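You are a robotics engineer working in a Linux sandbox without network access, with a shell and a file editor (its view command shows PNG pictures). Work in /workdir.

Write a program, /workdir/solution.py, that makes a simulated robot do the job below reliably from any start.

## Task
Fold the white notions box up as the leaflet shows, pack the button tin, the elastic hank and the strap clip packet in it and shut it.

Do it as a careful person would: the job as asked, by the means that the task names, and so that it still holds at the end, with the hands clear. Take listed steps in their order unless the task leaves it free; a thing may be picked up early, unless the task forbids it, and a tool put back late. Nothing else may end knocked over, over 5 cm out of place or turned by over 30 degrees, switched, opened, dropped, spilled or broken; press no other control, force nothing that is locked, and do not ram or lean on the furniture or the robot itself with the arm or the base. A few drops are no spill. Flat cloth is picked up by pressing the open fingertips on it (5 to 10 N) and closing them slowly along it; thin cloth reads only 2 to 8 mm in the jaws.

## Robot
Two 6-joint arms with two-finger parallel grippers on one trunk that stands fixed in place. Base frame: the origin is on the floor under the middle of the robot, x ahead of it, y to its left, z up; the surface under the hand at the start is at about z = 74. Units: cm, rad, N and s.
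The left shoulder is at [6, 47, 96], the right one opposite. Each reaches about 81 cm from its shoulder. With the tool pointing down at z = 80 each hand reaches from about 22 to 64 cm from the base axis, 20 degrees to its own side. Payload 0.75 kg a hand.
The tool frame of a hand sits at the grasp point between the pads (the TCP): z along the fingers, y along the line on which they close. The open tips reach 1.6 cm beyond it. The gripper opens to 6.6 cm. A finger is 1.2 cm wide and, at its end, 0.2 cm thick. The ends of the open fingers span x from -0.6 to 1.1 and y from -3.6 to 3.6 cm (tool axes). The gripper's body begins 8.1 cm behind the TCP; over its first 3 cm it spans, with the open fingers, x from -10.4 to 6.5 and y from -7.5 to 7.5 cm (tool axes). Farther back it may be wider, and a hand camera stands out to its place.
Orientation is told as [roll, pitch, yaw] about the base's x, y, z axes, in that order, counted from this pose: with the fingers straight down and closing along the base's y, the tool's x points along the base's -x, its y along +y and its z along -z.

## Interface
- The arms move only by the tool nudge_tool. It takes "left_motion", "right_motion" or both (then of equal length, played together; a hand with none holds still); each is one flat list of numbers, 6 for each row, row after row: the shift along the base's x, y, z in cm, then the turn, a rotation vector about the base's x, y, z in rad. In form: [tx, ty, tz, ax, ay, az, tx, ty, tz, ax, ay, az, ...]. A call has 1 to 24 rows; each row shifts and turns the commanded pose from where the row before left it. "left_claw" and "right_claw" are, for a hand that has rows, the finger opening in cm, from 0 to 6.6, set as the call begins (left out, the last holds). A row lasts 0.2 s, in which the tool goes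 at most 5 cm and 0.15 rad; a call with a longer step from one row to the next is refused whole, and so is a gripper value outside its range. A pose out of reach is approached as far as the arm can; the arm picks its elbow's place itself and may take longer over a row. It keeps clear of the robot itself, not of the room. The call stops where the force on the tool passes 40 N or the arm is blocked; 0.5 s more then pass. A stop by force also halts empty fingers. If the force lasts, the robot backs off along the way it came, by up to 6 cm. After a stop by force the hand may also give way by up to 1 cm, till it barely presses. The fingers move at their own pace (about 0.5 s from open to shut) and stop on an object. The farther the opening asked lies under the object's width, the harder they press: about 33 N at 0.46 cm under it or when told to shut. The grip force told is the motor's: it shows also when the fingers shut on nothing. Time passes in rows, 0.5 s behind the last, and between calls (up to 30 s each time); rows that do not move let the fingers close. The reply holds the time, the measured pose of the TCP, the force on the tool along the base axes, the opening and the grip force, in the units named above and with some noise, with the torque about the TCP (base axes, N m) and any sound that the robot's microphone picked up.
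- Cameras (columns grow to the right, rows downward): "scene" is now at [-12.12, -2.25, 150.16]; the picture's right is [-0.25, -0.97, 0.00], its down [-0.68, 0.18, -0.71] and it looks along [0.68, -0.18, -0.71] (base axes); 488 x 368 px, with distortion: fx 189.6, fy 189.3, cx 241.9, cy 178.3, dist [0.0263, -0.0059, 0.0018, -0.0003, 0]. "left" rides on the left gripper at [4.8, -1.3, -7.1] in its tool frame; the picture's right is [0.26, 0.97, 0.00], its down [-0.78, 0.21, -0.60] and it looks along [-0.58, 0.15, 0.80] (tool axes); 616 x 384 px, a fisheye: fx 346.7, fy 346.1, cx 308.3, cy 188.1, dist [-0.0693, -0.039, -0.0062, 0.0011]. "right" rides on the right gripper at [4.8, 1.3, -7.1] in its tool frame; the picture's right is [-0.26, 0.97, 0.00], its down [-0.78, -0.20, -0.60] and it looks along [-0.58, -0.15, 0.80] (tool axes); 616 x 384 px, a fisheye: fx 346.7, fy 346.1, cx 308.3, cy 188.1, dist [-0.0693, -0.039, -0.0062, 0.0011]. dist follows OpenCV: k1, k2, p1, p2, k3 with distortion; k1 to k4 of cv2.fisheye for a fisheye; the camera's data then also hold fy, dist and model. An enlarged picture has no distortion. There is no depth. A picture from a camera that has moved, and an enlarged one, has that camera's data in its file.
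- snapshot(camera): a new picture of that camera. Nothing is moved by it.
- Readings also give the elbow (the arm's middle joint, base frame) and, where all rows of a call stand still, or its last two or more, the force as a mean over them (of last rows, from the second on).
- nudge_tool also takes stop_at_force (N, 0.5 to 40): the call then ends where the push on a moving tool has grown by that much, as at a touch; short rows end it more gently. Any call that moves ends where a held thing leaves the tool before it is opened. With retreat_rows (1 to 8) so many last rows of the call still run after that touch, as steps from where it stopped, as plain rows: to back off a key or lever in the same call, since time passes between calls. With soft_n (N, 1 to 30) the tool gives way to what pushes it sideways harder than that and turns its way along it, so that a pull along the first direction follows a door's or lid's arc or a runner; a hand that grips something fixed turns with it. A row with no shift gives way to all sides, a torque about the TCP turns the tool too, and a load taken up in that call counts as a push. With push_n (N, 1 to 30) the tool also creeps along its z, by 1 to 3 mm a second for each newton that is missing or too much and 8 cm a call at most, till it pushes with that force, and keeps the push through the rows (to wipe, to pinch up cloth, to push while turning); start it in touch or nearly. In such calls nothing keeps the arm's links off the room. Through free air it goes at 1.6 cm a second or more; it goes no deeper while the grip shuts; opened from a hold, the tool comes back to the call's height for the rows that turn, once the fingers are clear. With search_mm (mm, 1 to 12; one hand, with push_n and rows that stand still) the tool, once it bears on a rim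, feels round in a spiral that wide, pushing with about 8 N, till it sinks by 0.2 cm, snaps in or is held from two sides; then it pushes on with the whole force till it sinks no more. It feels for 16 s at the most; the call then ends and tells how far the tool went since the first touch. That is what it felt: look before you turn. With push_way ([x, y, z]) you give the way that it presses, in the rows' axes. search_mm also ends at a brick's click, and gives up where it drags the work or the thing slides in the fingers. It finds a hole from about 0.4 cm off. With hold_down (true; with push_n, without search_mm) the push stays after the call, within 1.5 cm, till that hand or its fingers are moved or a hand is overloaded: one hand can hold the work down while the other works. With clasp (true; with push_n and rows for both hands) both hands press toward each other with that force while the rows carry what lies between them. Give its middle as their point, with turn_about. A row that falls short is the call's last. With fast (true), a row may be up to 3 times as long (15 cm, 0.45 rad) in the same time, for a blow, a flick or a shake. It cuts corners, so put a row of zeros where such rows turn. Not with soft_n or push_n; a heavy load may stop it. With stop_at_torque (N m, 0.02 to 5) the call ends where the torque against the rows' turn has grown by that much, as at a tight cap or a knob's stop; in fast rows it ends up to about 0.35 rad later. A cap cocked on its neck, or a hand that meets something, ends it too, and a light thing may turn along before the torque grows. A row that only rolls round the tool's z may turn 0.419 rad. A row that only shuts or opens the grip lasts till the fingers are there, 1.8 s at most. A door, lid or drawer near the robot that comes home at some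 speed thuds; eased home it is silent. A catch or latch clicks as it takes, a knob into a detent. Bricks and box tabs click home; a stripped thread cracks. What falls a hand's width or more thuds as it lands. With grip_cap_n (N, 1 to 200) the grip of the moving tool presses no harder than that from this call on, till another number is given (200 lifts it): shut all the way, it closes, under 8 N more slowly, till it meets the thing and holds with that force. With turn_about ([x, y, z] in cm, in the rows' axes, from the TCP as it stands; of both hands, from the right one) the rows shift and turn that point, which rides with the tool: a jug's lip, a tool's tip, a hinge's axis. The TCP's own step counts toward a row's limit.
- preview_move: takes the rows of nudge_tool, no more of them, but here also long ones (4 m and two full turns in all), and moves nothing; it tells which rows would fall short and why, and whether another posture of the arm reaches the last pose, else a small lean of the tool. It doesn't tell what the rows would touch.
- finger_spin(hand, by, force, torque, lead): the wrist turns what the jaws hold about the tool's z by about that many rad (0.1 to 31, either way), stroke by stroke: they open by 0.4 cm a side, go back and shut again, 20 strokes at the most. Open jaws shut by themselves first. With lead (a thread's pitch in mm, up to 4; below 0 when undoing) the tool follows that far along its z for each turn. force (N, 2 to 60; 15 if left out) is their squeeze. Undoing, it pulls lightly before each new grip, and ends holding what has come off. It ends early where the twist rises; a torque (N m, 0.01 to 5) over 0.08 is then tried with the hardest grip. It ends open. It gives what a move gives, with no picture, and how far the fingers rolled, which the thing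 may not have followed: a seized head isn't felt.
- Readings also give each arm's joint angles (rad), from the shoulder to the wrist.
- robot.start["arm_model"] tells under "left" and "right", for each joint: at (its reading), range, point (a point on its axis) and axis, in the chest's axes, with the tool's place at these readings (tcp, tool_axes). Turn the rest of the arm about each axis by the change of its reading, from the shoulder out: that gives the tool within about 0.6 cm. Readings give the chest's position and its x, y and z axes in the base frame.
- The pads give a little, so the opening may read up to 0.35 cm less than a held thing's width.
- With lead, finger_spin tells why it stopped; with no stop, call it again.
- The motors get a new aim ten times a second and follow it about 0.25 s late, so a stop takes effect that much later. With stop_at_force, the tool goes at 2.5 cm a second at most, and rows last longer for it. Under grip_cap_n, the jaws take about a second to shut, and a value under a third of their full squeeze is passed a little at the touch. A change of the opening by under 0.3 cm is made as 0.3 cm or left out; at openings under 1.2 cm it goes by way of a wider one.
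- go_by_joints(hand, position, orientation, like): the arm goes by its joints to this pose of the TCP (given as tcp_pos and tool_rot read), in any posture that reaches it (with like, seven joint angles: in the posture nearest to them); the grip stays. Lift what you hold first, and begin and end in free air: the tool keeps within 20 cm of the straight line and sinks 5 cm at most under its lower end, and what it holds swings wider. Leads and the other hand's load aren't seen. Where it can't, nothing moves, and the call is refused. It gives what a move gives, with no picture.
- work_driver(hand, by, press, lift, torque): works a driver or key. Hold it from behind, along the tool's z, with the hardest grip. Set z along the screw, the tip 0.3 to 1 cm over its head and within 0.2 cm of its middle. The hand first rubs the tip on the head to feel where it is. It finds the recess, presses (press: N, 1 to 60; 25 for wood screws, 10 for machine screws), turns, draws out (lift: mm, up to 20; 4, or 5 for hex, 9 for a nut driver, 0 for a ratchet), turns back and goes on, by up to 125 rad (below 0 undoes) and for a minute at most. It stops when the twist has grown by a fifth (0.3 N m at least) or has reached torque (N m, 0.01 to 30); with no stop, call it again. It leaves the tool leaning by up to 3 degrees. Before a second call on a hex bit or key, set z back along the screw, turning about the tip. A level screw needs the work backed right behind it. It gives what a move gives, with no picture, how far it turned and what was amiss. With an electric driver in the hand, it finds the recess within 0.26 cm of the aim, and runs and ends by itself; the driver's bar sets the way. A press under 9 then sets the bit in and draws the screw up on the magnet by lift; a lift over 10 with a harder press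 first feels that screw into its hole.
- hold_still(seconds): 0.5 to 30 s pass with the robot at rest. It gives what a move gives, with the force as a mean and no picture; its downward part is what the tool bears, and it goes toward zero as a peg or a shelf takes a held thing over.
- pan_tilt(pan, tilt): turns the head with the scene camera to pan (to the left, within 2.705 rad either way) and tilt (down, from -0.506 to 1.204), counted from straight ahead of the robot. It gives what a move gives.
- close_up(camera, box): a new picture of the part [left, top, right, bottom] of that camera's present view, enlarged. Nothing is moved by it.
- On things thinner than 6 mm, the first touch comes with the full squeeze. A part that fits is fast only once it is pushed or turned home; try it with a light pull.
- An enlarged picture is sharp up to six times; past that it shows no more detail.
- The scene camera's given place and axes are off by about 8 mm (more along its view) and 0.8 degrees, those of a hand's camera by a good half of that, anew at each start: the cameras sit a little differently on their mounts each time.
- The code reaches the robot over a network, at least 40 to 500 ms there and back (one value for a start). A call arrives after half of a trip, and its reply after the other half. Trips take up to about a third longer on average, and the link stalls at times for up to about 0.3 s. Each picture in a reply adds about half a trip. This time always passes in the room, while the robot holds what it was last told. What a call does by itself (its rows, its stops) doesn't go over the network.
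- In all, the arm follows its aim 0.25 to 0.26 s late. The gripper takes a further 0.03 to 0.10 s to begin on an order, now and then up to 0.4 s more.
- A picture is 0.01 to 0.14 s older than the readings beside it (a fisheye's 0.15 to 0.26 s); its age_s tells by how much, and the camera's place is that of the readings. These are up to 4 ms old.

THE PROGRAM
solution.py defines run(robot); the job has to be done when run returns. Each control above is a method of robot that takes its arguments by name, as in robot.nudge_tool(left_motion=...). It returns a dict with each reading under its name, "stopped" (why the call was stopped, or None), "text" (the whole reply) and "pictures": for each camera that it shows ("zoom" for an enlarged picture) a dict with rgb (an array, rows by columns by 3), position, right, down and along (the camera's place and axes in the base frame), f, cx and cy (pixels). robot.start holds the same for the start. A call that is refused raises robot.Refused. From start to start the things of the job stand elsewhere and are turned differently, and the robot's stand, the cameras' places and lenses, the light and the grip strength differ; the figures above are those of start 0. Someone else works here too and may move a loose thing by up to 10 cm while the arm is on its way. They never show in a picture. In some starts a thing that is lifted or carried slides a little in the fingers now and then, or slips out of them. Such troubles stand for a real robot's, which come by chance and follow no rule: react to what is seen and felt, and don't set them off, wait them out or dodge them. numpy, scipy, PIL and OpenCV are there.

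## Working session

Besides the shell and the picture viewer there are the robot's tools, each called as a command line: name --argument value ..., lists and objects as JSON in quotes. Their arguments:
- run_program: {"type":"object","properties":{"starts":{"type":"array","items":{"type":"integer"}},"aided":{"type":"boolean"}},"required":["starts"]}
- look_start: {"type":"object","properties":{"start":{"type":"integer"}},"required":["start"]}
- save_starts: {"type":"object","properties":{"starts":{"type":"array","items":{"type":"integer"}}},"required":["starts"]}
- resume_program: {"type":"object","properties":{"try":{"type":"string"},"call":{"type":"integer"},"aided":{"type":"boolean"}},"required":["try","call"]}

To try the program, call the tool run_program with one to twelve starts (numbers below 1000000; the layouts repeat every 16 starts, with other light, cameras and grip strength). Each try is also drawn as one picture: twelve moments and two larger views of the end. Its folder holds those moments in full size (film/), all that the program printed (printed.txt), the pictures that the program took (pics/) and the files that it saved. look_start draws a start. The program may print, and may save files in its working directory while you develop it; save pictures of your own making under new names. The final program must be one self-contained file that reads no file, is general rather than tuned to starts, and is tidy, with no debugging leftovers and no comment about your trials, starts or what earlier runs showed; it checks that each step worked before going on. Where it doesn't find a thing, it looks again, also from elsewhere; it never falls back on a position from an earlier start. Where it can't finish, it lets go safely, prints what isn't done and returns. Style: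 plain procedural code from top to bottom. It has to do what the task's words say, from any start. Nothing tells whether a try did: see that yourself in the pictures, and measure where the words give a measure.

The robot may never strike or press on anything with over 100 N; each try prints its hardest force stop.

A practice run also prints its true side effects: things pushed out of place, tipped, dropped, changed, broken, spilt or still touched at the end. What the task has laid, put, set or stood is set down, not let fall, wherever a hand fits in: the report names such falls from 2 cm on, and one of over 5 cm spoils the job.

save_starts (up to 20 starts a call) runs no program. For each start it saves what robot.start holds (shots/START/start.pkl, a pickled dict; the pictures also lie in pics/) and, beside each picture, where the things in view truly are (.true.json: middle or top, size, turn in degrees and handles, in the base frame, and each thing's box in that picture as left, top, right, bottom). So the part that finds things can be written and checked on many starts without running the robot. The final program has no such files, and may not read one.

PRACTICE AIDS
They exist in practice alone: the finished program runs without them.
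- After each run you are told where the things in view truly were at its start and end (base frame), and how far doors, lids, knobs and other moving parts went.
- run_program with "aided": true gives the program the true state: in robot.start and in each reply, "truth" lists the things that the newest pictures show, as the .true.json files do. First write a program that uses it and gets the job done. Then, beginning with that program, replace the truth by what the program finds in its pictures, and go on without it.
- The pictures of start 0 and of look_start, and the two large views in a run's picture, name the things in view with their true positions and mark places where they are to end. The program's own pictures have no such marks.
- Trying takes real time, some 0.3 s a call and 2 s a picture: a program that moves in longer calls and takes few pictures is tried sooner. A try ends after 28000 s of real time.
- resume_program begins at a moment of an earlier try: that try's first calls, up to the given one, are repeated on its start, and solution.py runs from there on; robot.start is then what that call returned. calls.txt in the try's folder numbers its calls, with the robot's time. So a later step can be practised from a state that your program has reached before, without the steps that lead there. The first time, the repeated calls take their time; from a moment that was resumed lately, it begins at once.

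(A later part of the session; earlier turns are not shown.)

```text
truly, parts that move: white notions box right back ear turns from 90 (shut) to 0 (open) degrees: 0 at the start, -28.3 to 144.8 on the way, 89.8 at the end; white notions box right lid wing turns from 90 (shut) to 0 (open) degrees: 0 at the start, 0 to 169.6 on the way, 90.6 at the end; white notions box back wall turns from 90 (shut) to 0 (open) degrees: -0 at the start, -0.2 to 90.6 on the way, 90.4 at the end; white notions box right side turns from 90 (shut) to 0 (open) degrees: 0 at the start, 0 to 146.7 on the way, 89.3 at the end; white notions box lid turns from 90 (shut) to 0 (open) degrees: 0 at the start, -0.4 to 91.8 on the way, 91.8 at the end; white notions box inner wall turns from 90 (shut) to 0 (open) degrees: 0 at the start, -0.7 to 110.6 on the way, 97.5 at the end; white notions box wall top turns from 90 (shut) to 0 (open) degrees: -0 at the start, -0 to 97.9 on the way, 81.5 at the end; white notions box right front ear turns from 90 (shut) to 0 (open) degrees: -0 at the start, -28.4 to 144.5 on the way, 89.5 at the end

start 5: the program ran to its end; ended at 874 s after 556 calls; force stops 0; side effects: none; picture: runs/076_start5/film.png
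truly, at the start (base frame, cm): white notions box middle [43.3, -1.1, 74.1], turned 147.0 degrees; button tin middle [33.3, 27.3, 75.0], turned -81.0 degrees; white notions box inside top [43.2, -1.3, 74.3], turned 147.0 degrees; elastic hank middle [47.2, 28.3, 74.9], turned -91.0 degrees; strap clip packet middle [45.1, -40.9, 75.0], turned -66.0 degrees; white notions box lid middle [31.9, -18.9, 74.1], turned to 0.0 degrees (shut 90.0, open 0.0); white notions box back wall middle [37.5, -10.2, 74.1], turned to -0.0 degrees (shut 90.0, open 0.0); white notions box right front ear middle [40.6, 13.7, 74.1], turned to -0.0 degrees (shut 90.0, open 0.0); white notions box right side middle [34.6, 4.4, 74.1], turned to 0.0 degrees (shut 90.0, open 0.0); white notions box right lid wing middle [23.9, -14.1, 74.1], turned to 0.0 degrees (shut 90.0, open 0.0); white notions box right back ear middle [28.8, -4.6, 74.1], turned to 0.0 degrees (shut 90.0, open 0.0); white notions box left lid wing middle [39.6, -24.2, 74.1], turned to 0.0 degrees (shut 90.0, open 0.0); white notions box left back ear middle [46.2, -15.7, 74.1], turned to 0.0 degrees (shut 90.0, open 0.0); white notions box lid flap middle [26.6, -27.2, 74.1], turned to 0.0 degrees (shut 90.0, open 0.0); white notions box front wall middle [49.2, 8.0, 74.1], turned to -0.0 degrees (shut 90.0, open 0.0); white notions box wall top middle [50.5, 10.1, 74.1], turned to 0.0 degrees (shut 90.0, open 0.0)
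truly, at the end (base frame, cm): white notions box middle [37.5, 3.1, 74.1], turned -178.0 degrees; button tin middle [33.3, 27.3, 75.0], turned -81.0 degrees; white notions box inside top [37.5, 2.9, 74.3], turned -178.0 degrees; elastic hank middle [47.2, 28.3, 74.9], turned -91.0 degrees; strap clip packet middle [45.1, -40.9, 75.0], turned -66.0 degrees; white notions box lid flap middle [38.8, -27.9, 74.2], turned to 0.0 degrees (shut 90.0, open 0.0); white notions box right lid wing middle [29.0, -18.7, 74.2], turned to 0.1 degrees (shut 90.0, open 0.0); white notions box inner wall middle [36.9, 18.8, 74.2], turned to -0.0 degrees (shut 90.0, open 0.0); white notions box right front ear middle [27.4, 13.2, 76.4], turned to -37.1 degrees (shut 90.0, open 0.0); white notions box lid middle [38.4, -18.0, 74.2], turned to -0.2 degrees (shut 90.0, open 0.0); white notions box wall top middle [37.0, 16.4, 74.2], turned to 0.1 degrees (shut 90.0, open 0.0); white notions box front wall middle [37.1, 13.9, 74.2], turned to 0.0 degrees (shut 90.0, open 0.0); white notions box left lid wing middle [47.7, -17.9, 74.2], turned to 0.1 degrees (shut 90.0, open 0.0); white notions box right back ear middle [28.4, -7.6, 76.4], turned to -37.1 degrees (shut 90.0, open 0.0); white notions box left front ear middle [47.3, 14.5, 74.2], turned to 0.1 degrees (shut 90.0, open 0.0); white notions box back wall middle [37.9, -7.7, 74.2], turned to 0.1 degrees (shut 90.0, open 0.0)
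truly, parts that move: white notions box lid turns from 90 (shut) to 0 (open) degrees: 0 at the start, -0.3 to 0.1 on the way, -0.2 at the end; white notions box back wall turns from 90 (shut) to 0 (open) degrees: -0 at the start, -0.1 to 0.3 on the way, 0.1 at the end; white notions box right front ear turns from 90 (shut) to 0 (open) degrees: -0 at the start, -67.5 to 0.1 on the way, -37.1 at the end; white notions box right side turns from 90 (shut) to 0 (open) degrees: 0 at the start, 0 to 157.2 on the way, 93.6 at the end; white notions box right lid wing turns from 90 (shut) to 0 (open) degrees: 0 at the start, 0 to 0.1 on the way, 0.1 at the end; white notions box right back ear turns from 90 (shut) to 0 (open) degrees: 0 at the start, -67.5 to 0.2 on the way, -37.1 at the end; white notions box left lid wing turns from 90 (shut) to 0 (open) degrees: 0 at the start, 0 to 0.2 on the way, 0.1 at the end; white notions box left back ear turns from 90 (shut) to 0 (open) degrees: 0 at the start, 0 to 0.4 on the way, 0.4 at the end

start 6: the program ran to its end; ended at 962 s after 522 calls; force stops 0; side effects: none; picture: runs/076_start6/film.png
truly, at the start (base frame, cm): white notions box middle [40.2, 2.2, 74.1], turned 156.0 degrees; button tin middle [32.4, 25.8, 75.0], turned -103.0 degrees; white notions box inside top [40.1, 2.0, 74.3], turned 156.0 degrees; elastic hank middle [46.3, 29.0, 74.9], turned -68.0 degrees; strap clip packet middle [41.5, -39.6, 75.0], turned -101.0 degrees; white notions box right front ear middle [35.2, 16.5, 74.1], turned to -0.0 degrees (shut 90.0, open 0.0); white notions box wall top middle [45.6, 14.4, 74.1], turned to -0.0 degrees (shut 90.0, open 0.0); white notions box front wall middle [44.6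, 12.1, 74.1], turned to -0.0 degrees (shut 90.0, open 0.0); white notions box inner wall middle [46.6, 16.6, 74.1], turned to 0.0 degrees (shut 90.0, open 0.0); white notions box right side middle [30.8, 6.4, 74.1], turned to 0.0 degrees (shut 90.0, open 0.0); white notions box left front ear middle [54.1, 8.1, 74.1], turned to -0.0 degrees (shut 90.0, open 0.0); white notions box left side middle [49.6, -2.0, 74.1], turned to 0.0 degrees (shut 90.0, open 0.0); white notions box right lid wing middle [23.0, -13.6, 74.1], turned to 0.0 degrees (shut 90.0, open 0.0); white notions box lid middle [31.6, -17.1, 74.1], turned to 0.0 degrees (shut 90.0, open 0.0); white notions box right back ear middle [26.4, -3.5, 74.1], turned to 0.0 degrees (shut 90.0, open 0.0); white notions box back wall middle [35.8, -7.7, 74.1], turned to -0.0 degrees (shut 90.0, open 0.0)
truly, at the end (base frame, cm): white notions box middle [38.3, 4.3, 74.1], turned 178.0 degrees; button tin middle [42.0, 0.9, 75.3], turned -110.0 degrees; white notions box inside top [38.3, 4.1, 74.3], turned 178.0 degrees; elastic hank middle [36.1, 7.9, 75.2], turned -1.0 degrees; white notions box wall top middle [38.6, 12.6, 78.5], turned to 84.5 degrees (shut 90.0, open 0.0); white notions box front wall middle [38.6, 12.9, 76.3], turned to 89.3 degrees (shut 90.0, open 0.0); white notions box inner wall middle [38.6, 12.2, 76.4], turned to 94.5 degrees (shut 90.0, open 0.0); white notions box lid flap middle [38.5, 11.8, 76.8], turned to 86.7 degrees (shut 90.0, open 0.0); white notions box right side middle [30.1, 4.5, 76.3], turned to 90.0 degrees (shut 90.0, open 0.0); white notions box right lid wing middle [30.6, 4.1, 76.8], turned to 89.6 degrees (shut 90.0, open 0.0); white notions box lid middle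 [38.3, 3.5, 78.5], turned to 92.7 degrees (shut 90.0, open 0.0); white notions box right back ear middle [32.3, -3.9, 76.3], turned to 89.3 degrees (shut 90.0, open 0.0); white notions box back wall middle [38.0, -4.5, 76.3], turned to 87.1 degrees (shut 90.0, open 0.0); white notions box left lid wing middle [45.7, 3.6, 76.8], turned to 99.3 degrees (shut 90.0, open 0.0); white notions box left side middle [46.5, 4.0, 76.3], turned to 89.4 degrees (shut 90.0, open 0.0)
truly, parts that move: white notions box right front ear turns from 90 (shut) to 0 (open) degrees: -0 at the start, -64 to 140 on the way, 89.5 at the end; white notions box wall top turns from 90 (shut) to 0 (open) degrees: -0 at the start, -0 to 97.5 on the way, 84.5 at the end; white notions box front wall turns from 90 (shut) to 0 (open) degrees: -0 at the start, -0.1 to 90.6 on the way, 89.3 at the end; white notions box inner wall turns from 90 (shut) to 0 (open) degrees: 0 at the start, -0.7 to 108.9 on the way, 94.5 at the end; white notions box right side turns from 90 (shut) to 0 (open) degrees: 0 at the start, 0 to 156.1 on the way, 90 at the end; white notions box left front ear turns from 90 (shut) to 0 (open) degrees: -0 at the start, -27.9 to 148.1 on the way, 89.5 at the end; white notions box left side turns from 90 (shut) to 0 (open) degrees: 0 at the start, 0 to 146.4 on the way, 89.4 at the end; white notions box right lid wing turns from 90 (shut) to 0 (open) degrees: 0 at the start, 0 to 160.4 on the way, 89.6 at the end

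start 7: the program ran to its end; ended at 1276 s after 610 calls; force stops 1, the hardest at 40 N; side effects: none; picture: runs/076_start7/film.png
truly, at the start (base frame, cm): white notions box middle [45.2, 8.4, 74.1], turned -164.0 degrees; button tin middle [36.8, 32.0, 75.0], turned -92.0 degrees; white notions box inside top [45.3, 8.2, 74.3], turned -164.0 degrees; elastic hank middle [53.2, 30.4, 74.9], turned -95.0 degrees; strap clip packet middle [47.1, -38.6, 75.0], turned -80.0 degrees; white notions box inner wall middle [41.0, 23.6, 74.1], turned to 0.0 degrees (shut 90.0, open 0.0); white notions box wall top middle [41.7, 21.2, 74.1], turned to -0.0 degrees (shut 90.0, open 0.0); white notions box front wall middle [42.3, 18.8, 74.1], turned to -0.0 degrees (shut 90.0, open 0.0); white notions box right front ear middle [32.4, 16.2, 74.1], turned to -0.0 degrees (shut 90.0, open 0.0); white notions box left front ear middle [52.2, 21.8, 74.1], turned to -0.0 degrees (shut 90.0, open 0.0); white notions box right side middle [35.3, 5.6, 74.1], turned to 0.0 degrees (shut 90.0, open 0.0); white notions box right back ear middle [38.2, -4.7, 74.1], turned to 0.0 degrees (shut 90.0, open 0.0); white notions box right lid wing middle [42.0, -14.8, 74.1], turned to 0.0 degrees (shut 90.0, open 0.0); white notions box left side middle [55.2, 11.2, 74.1], turned to 0.0 degrees (shut 90.0, open 0.0); white notions box back wall middle [48.2, -2.0, 74.1], turned to -0.0 degrees (shut 90.0, open 0.0); white notions box lid middle [50.9, -12.0, 74.1], turned to 0.0 degrees (shut 90.0, open 0.0)
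truly, at the end (base frame, cm): white notions box middle [38.3, 4.3, 74.1], turned 179.0 degrees; button tin middle [42.0, 0.8, 75.3], turned -115.0 degrees; white notions box inside top [38.3, 4.2, 74.3], turned 179.0 degrees; elastic hank middle [36.3, 7.8, 75.2], turned 179.0 degrees; white notions box right front ear middle [33.1, 12.8, 76.3], turned to 89.5 degrees (shut 90.0, open 0.0); white notions box wall top middle [38.5, 12.7, 78.5], turned to 80.9 degrees (shut 90.0, open 0.0); white notions box front wall middle [38.5, 13.0, 76.3], turned to 89.4 degrees (shut 90.0, open 0.0); white notions box inner wall middle [38.5, 12.3, 76.4], turned to 98.0 degrees (shut 90.0, open 0.0); white notions box lid flap middle [38.5, 12.0, 76.1], turned to 88.4 degrees (shut 90.0, open 0.0); white notions box right side middle [30.1, 4.5, 76.3], turned to 89.3 degrees (shut 90.0, open 0.0); white notions box right lid wing middle [30.6, 4.3, 76.5], turned to 90.0 degrees (shut 90.0, open 0.0); white notions box right back ear middle [32.4, -3.9, 76.3], turned to 89.8 degrees (shut 90.0, open 0.0); white notions box lid middle [38.3, 3.9, 78.1], turned to 91.9 degrees (shut 90.0, open 0.0); white notions box back wall middle [38.1, -4.3, 76.3], turned to 90.4 degrees (shut 90.0, open 0.0); white notions box left lid wing middle [45.9, 3.9, 76.5], turned to 94.4 degrees (shut 90.0, open 0.0); white notions box left side middle [46.5, 4.1, 76.3], turned to 89.3 degrees (shut 90.0, open 0.0)
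truly, parts that move: white notions box inner wall turns from 90 (shut) to 0 (open) degrees: 0 at the start, 0 to 110.6 on the way, 98 at the end; white notions box wall top turns from 90 (shut) to 0 (open) degrees: -0 at the start, -0 to 97.6 on the way, 80.9 at the end; white notions box front wall turns from 90 (shut) to 0 (open) degrees: -0 at the start, -0.1 to 90.6 on the way, 89.4 at the end; white notions box right front ear turns from 90 (shut) to 0 (open) degrees: -0 at the start, -27.9 to 142.6 on the way, 89.5 at the end; white notions box left front ear turns from 90 (shut) to 0 (open) degrees: -0 at the start, -28 to 145.3 on the way, 89.5 at the end; white notions box right side turns from 90 (shut) to 0 (open) degrees: 0 at the start, 0 to 146 on the way, 89.3 at the end; white notions box right back ear turns from 90 (shut) to 0 (open) degrees: 0 at the start, -27.9 to 142.7 on the way, 89.8 at the end; white notions box right lid wing turns from 90 (shut) to 0 (open) degrees: 0 at the start, 0 to 164.7 on the way, 90 at the end

start 8: the program ran to its end; ended at 687 s after 364 calls; force stops 0; side effects: none; picture: runs/076_start8/film.png
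truly, at the start (base frame, cm): white notions box middle [42.9, -2.4, 74.1], turned 178.0 degrees; button tin middle [33.9, 27.8, 75.0], turned -95.0 degrees; white notions box inside top [42.9, -2.5, 74.3], turned 178.0 degrees; elastic hank middle [48.0, 32.0, 74.9], turned -64.0 degrees; strap clip packet middle [39.6, -43.8, 75.0], turned -92.0 degrees; white notions box back wall middle [42.4, -13.2, 74.1], turned to -0.0 degrees (shut 90.0, open 0.0); white notions box right back ear middle [32.2, -12.7, 74.1], turned to 0.0 degrees (shut 90.0, open 0.0); white notions box lid middle [42.0, -23.5, 74.1], turned to 0.0 degrees (shut 90.0, open 0.0); white notions box right lid wing middle [32.7, -23.4, 74.1], turned to 0.0 degrees (shut 90.0, open 0.0); white notions box right side middle [32.6, -2.0, 74.1], turned to 0.0 degrees (shut 90.0, open 0.0); white notions box left back ear middle [52.7, -13.5, 74.1], turned to 0.0 degrees (shut 90.0, open 0.0); white notions box right front ear middle [33.0, 9.1, 74.1], turned to -0.0 degrees (shut 90.0, open 0.0); white notions box left lid wing middle [51.4, -24.1, 74.1], turned to 0.0 degrees (shut 90.0, open 0.0); white notions box left side middle [53.2, -2.8, 74.1], turned to 0.0 degrees (shut 90.0, open 0.0); white notions box inner wall middle [43.5, 13.4, 74.1], turned to 0.0 degrees (shut 90.0, open 0.0); white notions box wall top middle [43.4, 10.9, 74.1], turned to -0.0 degrees (shut 90.0, open 0.0)
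truly, at the end (base frame, cm): white notions box middle [38.8, 2.8, 74.1], turned 180.0 degrees; button tin middle [33.9, 27.8, 75.0], turned -95.0 degrees; white notions box inside top [38.8, 2.6, 74.3], turned 180.0 degrees; elastic hank middle [48.0, 32.0, 74.9], turned -64.0 degrees; strap clip packet middle [39.6, -43.8, 75.0], turned -92.0 degrees; white notions box lid flap middle [38.8, -26.9, 75.8], turned to 76.4 degrees (shut 90.0, open 0.0); white notions box right lid wing middle [31.2, -18.6, 75.8], turned to 93.4 degrees (shut 90.0, open 0.0); white notions box lid middle [38.8, -18.4, 74.1], turned to 0.0 degrees (shut 90.0, open 0.0); white notions box wall top middle [38.8, 11.1, 78.5], turned to 80.9 degrees (shut 90.0, open 0.0); white notions box right front ear middle [33.4, 11.1, 76.3], turned to 89.6 degrees (shut 90.0, open 0.0); white notions box left lid wing middle [46.2, -18.7, 75.8], turned to 102.1 degrees (shut 90.0, open 0.0); white notions box front wall middle [38.8, 11.4, 76.3], turned to 89.4 degrees (shut 90.0, open 0.0); white notions box inner wall middle [38.8, 10.7, 76.4], turned to 98.0 degrees (shut 90.0, open 0.0); white notions box left front ear middle [44.3, 11.1, 76.4], turned to 89.5 degrees (shut 90.0, open 0.0); white notions box right back ear middle [33.1, -5.7, 76.3], turned to 86.4 degrees (shut 90.0, open 0.0); white notions box back wall middle [38.8, -8.1, 74.1], turned to -0.0 degrees (shut 90.0, open 0.0)
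truly, parts that move: white notions box back wall turns from 90 (shut) to 0 (open) degrees: -0 at the start, -0.2 to 0.3 on the way, -0 at the end; white notions box right back ear turns from 90 (shut) to 0 (open) degrees: 0 at the start, -58.1 to 145.5 on the way, 86.4 at the end; white notions box lid turns from 90 (shut) to 0 (open) degrees: 0 at the start, -0.3 to 0.2 on the way, 0 at the end; white notions box right lid wing turns from 90 (shut) to 0 (open) degrees: 0 at the start, 0 to 156.5 on the way, 93.4 at the end; white notions box right side turns from 90 (shut) to 0 (open) degrees: 0 at the start, 0 to 154.3 on the way, 90 at the end; white notions box left back ear turns from 90 (shut) to 0 (open) degrees: 0 at the start, -30.7 to 149.2 on the way, 88.7 at the end; white notions box right front ear turns from 90 (shut) to 0 (open) degrees: -0 at the start, -58.1 to 142.8 on the way, 89.6 at the end; white notions box left lid wing turns from 90 (shut) to 0 (open) degrees: 0 at the start, 0 to 170.9 on the way, 102.1 at the end

start 9: the program ran to its end; ended at 1108 s after 559 calls; force stops 0; side effects: none; picture: runs/076_start9/film.png
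truly, at the start (base frame, cm): white notions box middle [46.0, 0.3, 74.1], turned -175.0 degrees; button tin middle [37.5, 26.3, 75.0], turned -77.0 degrees; white notions box inside top [46.0, 0.1, 74.3], turned -175.0 degrees; elastic hank middle [50.0, 26.7, 74.9], turned -110.0 degrees; strap clip packet middle [49.2, -43.3, 75.0], turned -127.0 degrees; white notions box right front ear middle [34.8, 10.4, 74.1], turned to -0.0 degrees (shut 90.0, open 0.0); white notions box right back ear middle [36.7, -11.3, 74.1], turned to 0.0 degrees (shut 90.0, open 0.0); white notions box wall top middle [44.8, 13.6, 74.1], turned to -0.0 degrees (shut 90.0, open 0.0); white notions box inner wall middle [44.6, 16.0, 74.1], turned to 0.0 degrees (shut 90.0, open 0.0); white notions box front wall middle [45.1, 11.1, 74.1], turned to -0.0 degrees (shut 90.0, open 0.0); white notions box right side middle [35.7, -0.6, 74.1], turned to 0.0 degrees (shut 90.0, open 0.0); white notions box right lid wing middle [38.6, -21.9, 74.1], turned to 0.0 degrees (shut 90.0, open 0.0); white notions box back wall middle [47.0, -10.5, 74.1], turned to -0.0 degrees (shut 90.0, open 0.0); white notions box lid middle [47.9, -20.8, 74.1], turned to 0.0 degrees (shut 90.0, open 0.0); white notions box left front ear middle [55.3, 12.2, 74.1], turned to -0.0 degrees (shut 90.0, open 0.0); white notions box left back ear middle [57.2, -9.5, 74.1], turned to 0.0 degrees (shut 90.0, open 0.0)
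truly, at the end (base frame, cm): white notions box middle [37.8, 4.8, 74.1], turned 179.0 degrees; button tin middle [41.4, 1.3, 75.3], turned -105.0 degrees; white notions box inside top [37.8, 4.6, 74.3], turned 179.0 degrees; elastic hank middle [35.8, 8.2, 75.2], turned 180.0 degrees; white notions box wall top middle [37.9, 13.1, 78.5], turned to 82.5 degrees (shut 90.0, open 0.0); white notions box front wall middle [37.9, 13.4, 76.3], turned to 89.4 degrees (shut 90.0, open 0.0); white notions box inner wall middle [37.8, 12.7, 76.4], turned to 96.4 degrees (shut 90.0, open 0.0); white notions box lid flap middle [37.8, 12.3, 76.7], turned to 86.4 degrees (shut 90.0, open 0.0); white notions box left front ear middle [43.3, 13.0, 76.3], turned to 89.5 degrees (shut 90.0, open 0.0); white notions box right side middle [29.6, 4.8, 76.3], turned to 89.5 degrees (shut 90.0, open 0.0); white notions box right back ear middle [32.0, -3.5, 76.3], turned to 89.3 degrees (shut 90.0, open 0.0); white notions box right lid wing middle [30.0, 4.4, 76.8], turned to 89.2 degrees (shut 90.0, open 0.0); white notions box back wall middle [37.7, -4.0, 76.3], turned to 87.1 degrees (shut 90.0, open 0.0); white notions box lid middle [37.8, 4.0, 78.4], turned to 93.1 degrees (shut 90.0, open 0.0); white notions box left back ear middle [43.4, -3.7, 76.3], turned to 89.3 degrees (shut 90.0, open 0.0); white notions box left lid wing middle [45.1, 4.2, 76.8], turned to 101.5 degrees (shut 90.0, open 0.0)
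truly, parts that move: white notions box right front ear turns from 90 (shut) to 0 (open) degrees: -0 at the start, -27.5 to 142.8 on the way, 89.5 at the end; white notions box right back ear turns from 90 (shut) to 0 (open) degrees: 0 at the start, -27.5 to 141.4 on the way, 89.3 at the end; white notions box wall top turns from 90 (shut) to 0 (open) degrees: -0 at the start, -0 to 97.7 on the way, 82.5 at the end; white notions box inner wall turns from 90 (shut) to 0 (open) degrees: 0 at the start, -0.1 to 109.2 on the way, 96.4 at the end; white notions box front wall turns from 90 (shut) to 0 (open) degrees: -0 at the start, -0.1 to 90.6 on the way, 89.4 at the end; white notions box right side turns from 90 (shut) to 0 (open) degrees: 0 at the start, 0 to 145.9 on the way, 89.5 at the end; white notions box right lid wing turns from 90 (shut) to 0 (open) degrees: 0 at the start, 0 to 159 on the way, 89.2 at the end; white notions box back wall turns from 90 (shut) to 0 (open) degrees: -0 at the start, -0.2 to 90.6 on the way, 87.1 at the end

start 11: the program ran to its end; ended at 1060 s after 511 calls; force stops 0; side effects: none; picture: runs/076_start11/film.png
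truly, at the start (base frame, cm): white notions box middle [40.3, 7.8, 74.1], turned -180.0 degrees; button tin middle [30.0, 34.7, 75.0], turned -123.0 degrees; white notions box inside top [40.3, 7.6, 74.3], turned -180.0 degrees; elastic hank middle [43.9, 36.7, 74.9], turned -72.0 degrees; strap clip packet middle [37.7, -32.5, 75.0], turned -78.0 degrees; white notions box inner wall middle [40.2, 23.5, 74.1], turned to 0.0 degrees (shut 90.0, open 0.0); white notions box wall top middle [40.3, 21.1, 74.1], turned to -0.0 degrees (shut 90.0, open 0.0); white notions box front wall middle [40.3, 18.6, 74.1], turned to -0.0 degrees (shut 90.0, open 0.0); white notions box left front ear middle [50.6, 18.8, 74.1], turned to -0.0 degrees (shut 90.0, open 0.0); white notions box right front ear middle [30.0, 18.7, 74.1], turned to -0.0 degrees (shut 90.0, open 0.0); white notions box right back ear middle [30.1, -3.1, 74.1], turned to 0.0 degrees (shut 90.0, open 0.0); white notions box right side middle [30.0, 7.7, 74.1], turned to 0.0 degrees (shut 90.0, open 0.0); white notions box back wall middle [40.4, -3.1, 74.1], turned to -0.0 degrees (shut 90.0, open 0.0); white notions box right lid wing middle [31.1, -13.7, 74.1], turned to 0.0 degrees (shut 90.0, open 0.0); box leaflet middle [63.2, 9.0, 87.3], turned -86.0 degrees; white notions box left side middle [50.7, 7.8, 74.1], turned to 0.0 degrees (shut 90.0, open 0.0)
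truly, at the end (base frame, cm): white notions box middle [38.4, 4.9, 74.1], turned 180.0 degrees; button tin middle [42.1, 1.5, 75.3], turned -155.0 degrees; white notions box inside top [38.4, 4.8, 74.3], turned 180.0 degrees; elastic hank middle [36.1, 8.5, 75.2], turned -179.0 degrees; strap clip packet middle [35.3, 1.2, 75.3], turned 0.0 degrees; white notions box wall top middle [38.4, 13.3, 78.5], turned to 81.0 degrees (shut 90.0, open 0.0); white notions box front wall middle [38.4, 13.6, 76.3], turned to 89.4 degrees (shut 90.0, open 0.0); white notions box inner wall middle [38.4, 12.9, 76.4], turned to 98.0 degrees (shut 90.0, open 0.0); white notions box lid flap middle [38.4, 12.6, 76.1], turned to 88.0 degrees (shut 90.0, open 0.0); white notions box left front ear middle [43.9, 13.2, 76.3], turned to 89.5 degrees (shut 90.0, open 0.0); white notions box right side middle [30.2, 5.0, 76.3], turned to 89.8 degrees (shut 90.0, open 0.0); white notions box right lid wing middle [30.6, 4.7, 76.5], turned to 89.3 degrees (shut 90.0, open 0.0); white notions box lid middle [38.4, 4.4, 78.1], turned to 92.2 degrees (shut 90.0, open 0.0); white notions box right back ear middle [32.6, -3.4, 76.3], turned to 89.6 degrees (shut 90.0, open 0.0); white notions box back wall middle [38.3, -3.7, 76.3], turned to 90.1 degrees (shut 90.0, open 0.0); white notions box left back ear middle [44.0, -3.5, 76.3], turned to 89.6 degrees (shut 90.0, open 0.0)
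truly, parts that move: white notions box inner wall turns from 90 (shut) to 0 (open) degrees: 0 at the start, -0.3 to 107.8 on the way, 98 at the end; white notions box wall top turns from 90 (shut) to 0 (open) degrees: -0 at the start, -0 to 97.6 on the way, 81 at the end; white notions box front wall turns from 90 (shut) to 0 (open) degrees: -0 at the start, -0.1 to 90.6 on the way, 89.4 at the end; white notions box left front ear turns from 90 (shut) to 0 (open) degrees: -0 at the start, -20.6 to 144.6 on the way, 89.5 at the end; white notions box right front ear turns from 90 (shut) to 0 (open) degrees: -0 at the start, -50.9 to 140.1 on the way, 89.6 at the end; white notions box right back ear turns from 90 (shut) to 0 (open) degrees: 0 at the start, -50.8 to 141.4 on the way, 89.6 at the end; white notions box right side turns from 90 (shut) to 0 (open) degrees: 0 at the start, 0 to 152.2 on the way, 89.8 at the end; white notions box back wall turns from 90 (shut) to 0 (open) degrees: -0 at the start, -0.2 to 90.6 on the way, 90.1 at the end

start 12: the program ran to its end; ended at 886 s after 507 calls; force stops 0; side effects: none; picture: runs/076_start12/film.png
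truly, at the start (base frame, cm): white notions box middle [39.8, 9.6, 74.1], turned 171.0 degrees; button tin middle [27.3, 34.1, 75.0], turned -101.0 degrees; white notions box inside top [39.8, 9.4, 74.3], turned 171.0 degrees; elastic hank middle [42.6, 35.7, 74.9], turned -93.0 degrees; strap clip packet middle [36.2, -35.5, 75.0], turned -98.0 degrees; white notions box right lid wing middle [27.4, -10.2, 74.1], turned to 0.0 degrees (shut 90.0, open 0.0); white notions box right back ear middle [28.0, 0.5, 74.1], turned to 0.0 degrees (shut 90.0, open 0.0); white notions box right front ear middle [31.3, 22.1, 74.1], turned to -0.0 degrees (shut 90.0, open 0.0); white notions box lid middle [36.7, -11.3, 74.1], turned to 0.0 degrees (shut 90.0, open 0.0); white notions box back wall middle [38.2, -1.1, 74.1], turned to -0.0 degrees (shut 90.0, open 0.0); white notions box wall top middle [41.8, 22.8, 74.1], turned to -0.0 degrees (shut 90.0, open 0.0); white notions box inner wall middle [42.2, 25.2, 74.1], turned to 0.0 degrees (shut 90.0, open 0.0); white notions box front wall middle [41.5, 20.3, 74.1], turned to -0.0 degrees (shut 90.0, open 0.0); white notions box right side middle [29.6, 11.2, 74.1], turned to 0.0 degrees (shut 90.0, open 0.0); white notions box lid flap middle [35.2, -21.0, 74.1], turned to 0.0 degrees (shut 90.0, open 0.0); white notions box left lid wing middle [45.9, -13.0, 74.1], turned to 0.0 degrees (shut 90.0, open 0.0)
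truly, at the end (base frame, cm): white notions box middle [38.4, 3.7, 74.2], turned 179.0 degrees; button tin middle [27.3, 34.1, 75.0], turned -101.0 degrees; white notions box inside top [38.4, 3.5, 74.3], turned 179.0 degrees; elastic hank middle [42.6, 35.7, 74.9], turned -93.0 degrees; strap clip packet middle [36.2, -35.5, 75.0], turned -98.0 degrees; white notions box lid flap middle [37.7, -26.0, 75.8], turned to 74.6 degrees (shut 90.0, open 0.0); white notions box right lid wing middle [30.4, -17.5, 75.8], turned to 96.8 degrees (shut 90.0, open 0.0); white notions box lid middle [37.9, -17.4, 74.1], turned to 0.0 degrees (shut 90.0, open 0.0); white notions box wall top middle [38.6, 12.0, 78.5], turned to 81.8 degrees (shut 90.0, open 0.0); white notions box right front ear middle [33.1, 12.2, 76.4], turned to 89.5 degrees (shut 90.0, open 0.0); white notions box left lid wing middle [45.2, -17.9, 75.8], turned to 102.6 degrees (shut 90.0, open 0.0); white notions box front wall middle [38.6, 12.4, 76.3], turned to 89.4 degrees (shut 90.0, open 0.0); white notions box inner wall middle [38.6, 11.7, 76.4], turned to 97.2 degrees (shut 90.0, open 0.0); white notions box left front ear middle [44.1, 11.9, 76.4], turned to 89.5 degrees (shut 90.0, open 0.0); white notions box right back ear middle [32.4, -4.7, 76.3], turned to 84.5 degrees (shut 90.0, open 0.0); white notions box back wall middle [38.1, -7.1, 74.2], turned to -0.0 degrees (shut 90.0, open 0.0)
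truly, parts that move: white notions box right lid wing turns from 90 (shut) to 0 (open) degrees: 0 at the start, 0 to 162.3 on the way, 96.8 at the end; white notions box right back ear turns from 90 (shut) to 0 (open) degrees: 0 at the start, -23 to 145.6 on the way, 84.5 at the end; white notions box right front ear turns from 90 (shut) to 0 (open) degrees: -0 at the start, -23 to 142.4 on the way, 89.5 at the end; white notions box lid turns from 90 (shut) to 0 (open) degrees: 0 at the start, -0.4 to 0.3 on the way, 0 at the end; white notions box back wall turns from 90 (shut) to 0 (open) degrees: -0 at the start, -0.2 to 0.4 on the way, -0 at the end; white notions box wall top turns from 90 (shut) to 0 (open) degrees: -0 at the start, -0 to 97.7 on the way, 81.8 at the end; white notions box inner wall turns from 90 (shut) to 0 (open) degrees: 0 at the start, -0.8 to 110.5 on the way, 97.2 at the end; white notions box front wall turns from 90 (shut) to 0 (open) degrees: -0 at the start, -0.1 to 90.9 on the way, 89.4 at the end

start 13: the program ran to its end; ended at 1965 s after 1129 calls; force stops 0; side effects: none; picture: runs/076_start13/film.png
truly, at the start (base frame, cm): white notions box middle [45.8, -7.4, 74.1], turned 168.0 degrees; button tin middle [37.2, 25.0, 75.0], turned -90.0 degrees; white notions box inside top [45.8, -7.5, 74.3], turned 168.0 degrees; elastic hank middle [51.2, 21.0, 74.9], turned -116.0 degrees; strap clip packet middle [44.4, -49.0, 75.0], turned -87.0 degrees; white notions box back wall middle [43.6, -18.0, 74.1], turned to -0.0 degrees (shut 90.0, open 0.0); white notions box right back ear middle [33.5, -15.8, 74.1], turned to 0.0 degrees (shut 90.0, open 0.0); white notions box lid middle [41.5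, -28.1, 74.1], turned to 0.0 degrees (shut 90.0, open 0.0); white notions box right lid wing middle [32.3, -26.4, 74.1], turned to 0.0 degrees (shut 90.0, open 0.0); white notions box left back ear middle [53.7, -20.0, 74.1], turned to 0.0 degrees (shut 90.0, open 0.0); white notions box right side middle [35.7, -5.3, 74.1], turned to 0.0 degrees (shut 90.0, open 0.0); white notions box left lid wing middle [50.6, -30.3, 74.1], turned to 0.0 degrees (shut 90.0, open 0.0); white notions box lid flap middle [39.5, -37.7, 74.1], turned to 0.0 degrees (shut 90.0, open 0.0); white notions box left side middle [55.9, -9.5, 74.1], turned to 0.0 degrees (shut 90.0, open 0.0); white notions box right front ear middle [38.0, 5.5, 74.1], turned to -0.0 degrees (shut 90.0, open 0.0); white notions box front wall middle [48.0, 3.2, 74.1], turned to -0.0 degrees (shut 90.0, open 0.0)
truly, at the end (base frame, cm): white notions box middle [38.8, 3.6, 74.1], turned 178.0 degrees; button tin middle [42.4, 0.0, 75.3], turned -96.0 degrees; white notions box inside top [38.8, 3.4, 74.3], turned 178.0 degrees; elastic hank middle [51.4, 22.2, 74.9], turned -125.0 degrees; strap clip packet middle [44.4, -49.0, 75.0], turned -87.0 degrees; white notions box lid flap middle [37.6, -26.1, 75.8], turned to 73.8 degrees (shut 90.0, open 0.0); white notions box right lid wing middle [30.5, -17.5, 75.8], turned to 96.8 degrees (shut 90.0, open 0.0); white notions box lid middle [38.0, -17.5, 74.1], turned to -0.0 degrees (shut 90.0, open 0.0); white notions box wall top middle [39.2, 12.0, 78.5], turned to 83.5 degrees (shut 90.0, open 0.0); white notions box left lid wing middle [45.4, -18.1, 75.8], turned to 98.7 degrees (shut 90.0, open 0.0); white notions box front wall middle [39.2, 12.3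, 76.3], turned to 89.3 degrees (shut 90.0, open 0.0); white notions box inner wall middle [39.2, 11.6, 76.4], turned to 95.5 degrees (shut 90.0, open 0.0); white notions box left front ear middle [44.7, 11.7, 76.4], turned to 89.5 degrees (shut 90.0, open 0.0); white notions box right back ear middle [32.8, -4.7, 76.3], turned to 84.2 degrees (shut 90.0, open 0.0); white notions box back wall middle [38.4, -7.2, 74.1], turned to 0.0 degrees (shut 90.0, open 0.0); white notions box right side middle [30.7, 3.9, 76.3], turned to 90.0 degrees (shut 90.0, open 0.0)
truly, parts that move: white notions box back wall turns from 90 (shut) to 0 (open) degrees: -0 at the start, -0.3 to 0.4 on the way, 0 at the end; white notions box right back ear turns from 90 (shut) to 0 (open) degrees: 0 at the start, -65.3 to 143.3 on the way, 84.2 at the end; white notions box lid turns from 90 (shut) to 0 (open) degrees: 0 at the start, -0.4 to 0.3 on the way, -0 at the end; white notions box right lid wing turns from 90 (shut) to 0 (open) degrees: 0 at the start, 0 to 162.2 on the way, 96.8 at the end; white notions box left back ear turns from 90 (shut) to 0 (open) degrees: 0 at the start, -26.8 to 138.3 on the way, 81.7 at the end; white notions box right side turns from 90 (shut) to 0 (open) degrees: 0 at the start, 0 to 156.5 on the way, 90 at the end; white notions box left lid wing turns from 90 (shut) to 0 (open) degrees: 0 at the start, 0 to 165.9 on the way, 98.7 at the end; white notions box lid flap turns from 90 (shut) to 0 (open) degrees: 0 at the start, 0 to 125.5 on the way, 73.8 at the end

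start 14: the program ran to its end; ended at 1142 s after 606 calls; force stops 1, the hardest at 40 N; side effects: none; picture: runs/076_start14/film.png
truly, at the start (base frame, cm): white notions box middle [37.5, 8.5, 74.1], turned 175.0 degrees; button tin middle [29.7, 42.0, 75.0], turned -74.0 degrees; white notions box inside top [37.5, 8.3, 74.3], turned 175.0 degrees; elastic hank middle [41.6, 38.8, 74.9], turned -51.0 degrees; strap clip packet middle [39.6, -33.4, 75.0], turned -87.0 degrees; white notions box back wall middle [36.6, -2.3, 74.1], turned to -0.0 degrees (shut 90.0, open 0.0); white notions box right back ear middle [26.4, -1.4, 74.1], turned to 0.0 degrees (shut 90.0, open 0.0); white notions box left back ear middle [46.9, -3.1, 74.1], turned to 0.0 degrees (shut 90.0, open 0.0); white notions box lid middle [35.7, -12.6, 74.1], turned to 0.0 degrees (shut 90.0, open 0.0); white notions box right side middle [27.2, 9.3, 74.1], turned to 0.0 degrees (shut 90.0, open 0.0); white notions box right lid wing middle [26.4, -12.1, 74.1], turned to 0.0 degrees (shut 90.0, open 0.0); white notions box left side middle [47.8, 7.6, 74.1], turned to 0.0 degrees (shut 90.0, open 0.0); white notions box inner wall middle [38.8, 24.2, 74.1], turned to 0.0 degrees (shut 90.0, open 0.0); white notions box left lid wing middle [45.0, -13.7, 74.1], turned to 0.0 degrees (shut 90.0, open 0.0); white notions box wall top middle [38.6, 21.7, 74.1], turned to -0.0 degrees (shut 90.0, open 0.0); white notions box left front ear middle [48.7, 18.6, 74.1], turned to -0.0 degrees (shut 90.0, open 0.0)
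truly, at the end (base frame, cm): white notions box middle [37.8, 4.3, 74.1], turned 178.0 degrees; button tin middle [41.4, 0.9, 75.3], turned -159.0 degrees; white notions box inside top [37.8, 4.2, 74.3], turned 178.0 degrees; elastic hank middle [35.5, 7.6, 75.2], turned 1.0 degrees; white notions box wall top middle [38.0, 12.7, 78.5], turned to 80.8 degrees (shut 90.0, open 0.0); white notions box front wall middle [38.0, 13.0, 76.3], turned to 89.4 degrees (shut 90.0, open 0.0); white notions box inner wall middle [38.0, 12.3, 76.4], turned to 98.1 degrees (shut 90.0, open 0.0); white notions box lid flap middle [38.0, 11.9, 76.1], turned to 84.8 degrees (shut 90.0, open 0.0); white notions box right side middle [29.6, 4.6, 76.3], turned to 89.7 degrees (shut 90.0, open 0.0); white notions box right lid wing middle [30.1, 4.1, 76.5], turned to 89.8 degrees (shut 90.0, open 0.0); white notions box lid middle [37.8, 3.6, 78.1], turned to 94.9 degrees (shut 90.0, open 0.0); white notions box right back ear middle [31.9, -3.9, 76.3], turned to 89.4 degrees (shut 90.0, open 0.0); white notions box back wall middle [37.6, -4.4, 76.3], turned to 87.4 degrees (shut 90.0, open 0.0); white notions box left lid wing middle [45.1, 3.7, 76.5], turned to 103.2 degrees (shut 90.0, open 0.0); white notions box left side middle [46.0, 4.1, 76.3], turned to 89.6 degrees (shut 90.0, open 0.0)
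truly, parts that move: white notions box back wall turns from 90 (shut) to 0 (open) degrees: -0 at the start, -0.3 to 90.6 on the way, 87.4 at the end; white notions box right back ear turns from 90 (shut) to 0 (open) degrees: 0 at the start, -52.9 to 146.5 on the way, 89.4 at the end; white notions box left back ear turns from 90 (shut) to 0 (open) degrees: 0 at the start, -30.3 to 148.1 on the way, 89.4 at the end; white notions box lid turns from 90 (shut) to 0 (open) degrees: 0 at the start, -0.5 to 94.9 on the way, 94.9 at the end; white notions box right side turns from 90 (shut) to 0 (open) degrees: 0 at the start, 0 to 152.7 on the way, 89.7 at the end; white notions box right lid wing turns from 90 (shut) to 0 (open) degrees: 0 at the start, 0 to 161.3 on the way, 89.8 at the end; white notions box left side turns from 90 (shut) to 0 (open) degrees: 0 at the start, 0 to 147.1 on the way, 89.6 at the end; white notions box inner wall turns from 90 (shut) to 0 (open) degrees: 0 at the start, 0 to 110.4 on the way, 98.1 at the end
```

```bash
cd /workdir; python3 sum.py 12
```

```text
076_start2 t=1826 poor=0 slide_box@29 sides@46 <<Again: the near side does not stay folded>> slide_box@171 sides@172 <<Again: the far side does not stay folded>> slide_box@321 sides@322 ears@407 set_sides@468 front@503 !stopped_in_row_3_(left {click, click} wings@546 <<Again: the near wing does not stay folded>> slide_box@676 wings@677 <<Again: the near wing does not stay folded>> slide_box@810 wings@811 <<Stopped, as the near wing does not stay folded. Not done: fold the wings and the flap, pac>> end@936
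     [937] END FS=89? NS=89 FFE=90 NFE=90 FBE=83? NBE=85 FW=89 WT=83 IW=96 nwing=24 | box [38.1, 3.6] 2 
076_start3 t=1030 poor=20 slide_box@29 csr sides@65 ears@152 set_sides@213 front@248 {click, click} wings@290 pack@405 cbl cbl cbl cel csr shut_lid@512 end@574
     [575] END FS=90? NS=89 FFE=90 NFE=90? FBE=90? NBE=89 FW=89 WT=81 IW=98 BW=87 lid=92 fwing=96 nwing=89 flap=87 | box [37.4, 4.3] 1 
076_start4 t=1157 poor=8 slide_box@29 csr sides@68 ears@128 set_sides@192 front@229 !stopped_in_row_3_(left {click, click} wings@271 pack@370 cbl cel csr shut_lid@433 end@492
     [493] END FS=89? NS=89 FFE=90 NFE=90 FBE=90? NBE=90 FW=89 WT=82 IW=98 BW=90 lid=92 fwing=103? nwing=91 flap=88 | box [38.4, 4.2] 1 
076_start5 t=874 poor=1 slide_box@29 sides@46 <<Again: the near side does not stay folded>> slide_box@181 sides@182 <<Again: the far side does not stay folded>> slide_box@418 sides@419 <<Stopped, as the far side does not stay folded. Not done: fold the side walls up, turn the >> end@555
     [556] END NS=94? NFE=-37 NBE=-37 | box [37.5, 3.1] 2 
076_start6 t=957 poor=15 slide_box@29 cbl sides@65 ears@130 set_sides@195 front@229 !stopped_in_row_3_(left {click, click} wings@270 pack@395 cbl cel csr shut_lid@461 end@521
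     [522] END FS=89? NS=90 FFE=90 NFE=90? FBE=89 NBE=89 FW=89 WT=84 IW=94 BW=87 lid=93 fwing=99? nwing=90 flap=87 | box [38.3, 4.3] -2 
076_start7 t=1273 poor=33 slide_box@29 sides@46 ears@154 set_sides@216 front@251 !stopped_in_row_3_(left {click, click} wings@291 !40 pack@443 <<Again: the button tin lies out of reach>> slide_box@454 pack@468 cbl cel csr csr csr shut_lid@549 end@609
     [610] END FS=89? NS=89 FFE=90 NFE=90 FBE=90? NBE=90 FW=89 WT=81 IW=98 BW=90 lid=92 fwing=94? nwing=90 flap=88 | box [38.3, 4.3] -1 
076_start8 t=687 poor=3 slide_box@29 sides@39 ears@101 set_sides@166 front@204 {click, click} wings@244 pack@330 <<Again: the button tin lies out of reach>> slide_box@341 pack@342 <<Again: the button tin lies out of reach>> slide_box@353 pack@354 <<Stopped, as the button tin lies out of reach. Not done: pack the three things, shut the li>> end@363
     [364] END FS=89? NS=90? FFE=90 NFE=90 FBE=89? NBE=86 FW=89 WT=81 IW=98 fwing=102 nwing=93 flap=76 | box [38.8, 2.8] 0 
076_start9 t=1101 poor=14 slide_box@29 cbl cel sides@79 ears@147 set_sides@209 front@246 {click, click} wings@288 pack@434 cbl cel csr shut_lid@498 end@558
     [559] END FS=89? NS=90 FFE=90 NFE=90 FBE=90? NBE=89 FW=89 WT=82 IW=96 BW=87 lid=93 fwing=102? nwing=89 flap=86 | box [37.8, 4.8] -1 
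076_start11 t=1053 poor=17 slide_box@29 csr sides@58 ears@126 set_sides@193 front@229 {click, click} wings@270 pack@386 cbl cel csr shut_lid@448 end@510
     [511] END FS=89? NS=90 FFE=90 NFE=90? FBE=90 NBE=90 FW=89 WT=81 IW=98 BW=90 lid=92 fwing=100? nwing=89 flap=88 | box [38.4, 4.9] 0 
076_start12 t=886 poor=22 slide_box@29 sides@39 ears@96 set_sides@157 front@193 !stopped_in_row_3_(left {click, click} wings@234 <<Again: the far wing does not stay folded>> slide_box@410 wings@411 pack@467 <<Again: the button tin lies out of reach>> slide_box@480 pack@481 <<Again: the button tin lies out of reach>> slide_box@494 pack@495 <<Stopped, as the button tin lies out of reach. Not done: pack the three things, shut the li>> end@506
     [507] END FS=89? NS=89? FFE=90 NFE=90 FBE=89? NBE=84 FW=89 WT=82 IW=97 fwing=103 nwing=97 flap=75 | box [38.4, 3.7] -1 
076_start13 t=1965 poor=6 slide_box@29 cbl cel cel cel cel cel cel cel cel sides@108 <<Again: the far side does not stay folded>> slide_box@274 sides@275 <<Again: the far side does not stay folded>> slide_box@408 sides@409 ears@517 set_sides@583 front@619 {click, click} wings@659 <<Again: the near wing does not stay folded>> slide_box@790 wings@807 pack@933 <<Again: the button tin lies out of reach>> slide_box@944 pack@954 cbl cel cel cel cel cel cel cel cel cel cel cel cel cel <<Again: the elastic hank is not in the box>> slide_box@1049 pack@1050 cel cel cel cel cel cel cel cel cel cel cel cel cel cel <<Stopped, as the elastic hank is not in the box. Not done: pack the three things, shut the >> end@1128
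     [1129] END FS=89? NS=90 FFE=90? NFE=90? FBE=82 NBE=84 FW=89 WT=84 IW=96 fwing=99 nwing=97 flap=74 | box [38.8, 3.6] -2 
076_start14 t=1137 poor=9 slide_box@29 csr csr sides@74 !40 ears@160 set_sides@223 front@256 !stopped_in_row_3_(left {click, click} wings@297 pack@454 <<Again: the button tin lies out of reach>> slide_box@465 pack@482 cbl cel csr shut_lid@545 end@605
     [606] END FS=89? NS=90 FFE=90 NFE=90? FBE=89 NBE=89 FW=89 WT=81 IW=98 BW=87 lid=95 fwing=103? nwing=90 flap=85 | box [37.8, 4.3] -2 
```

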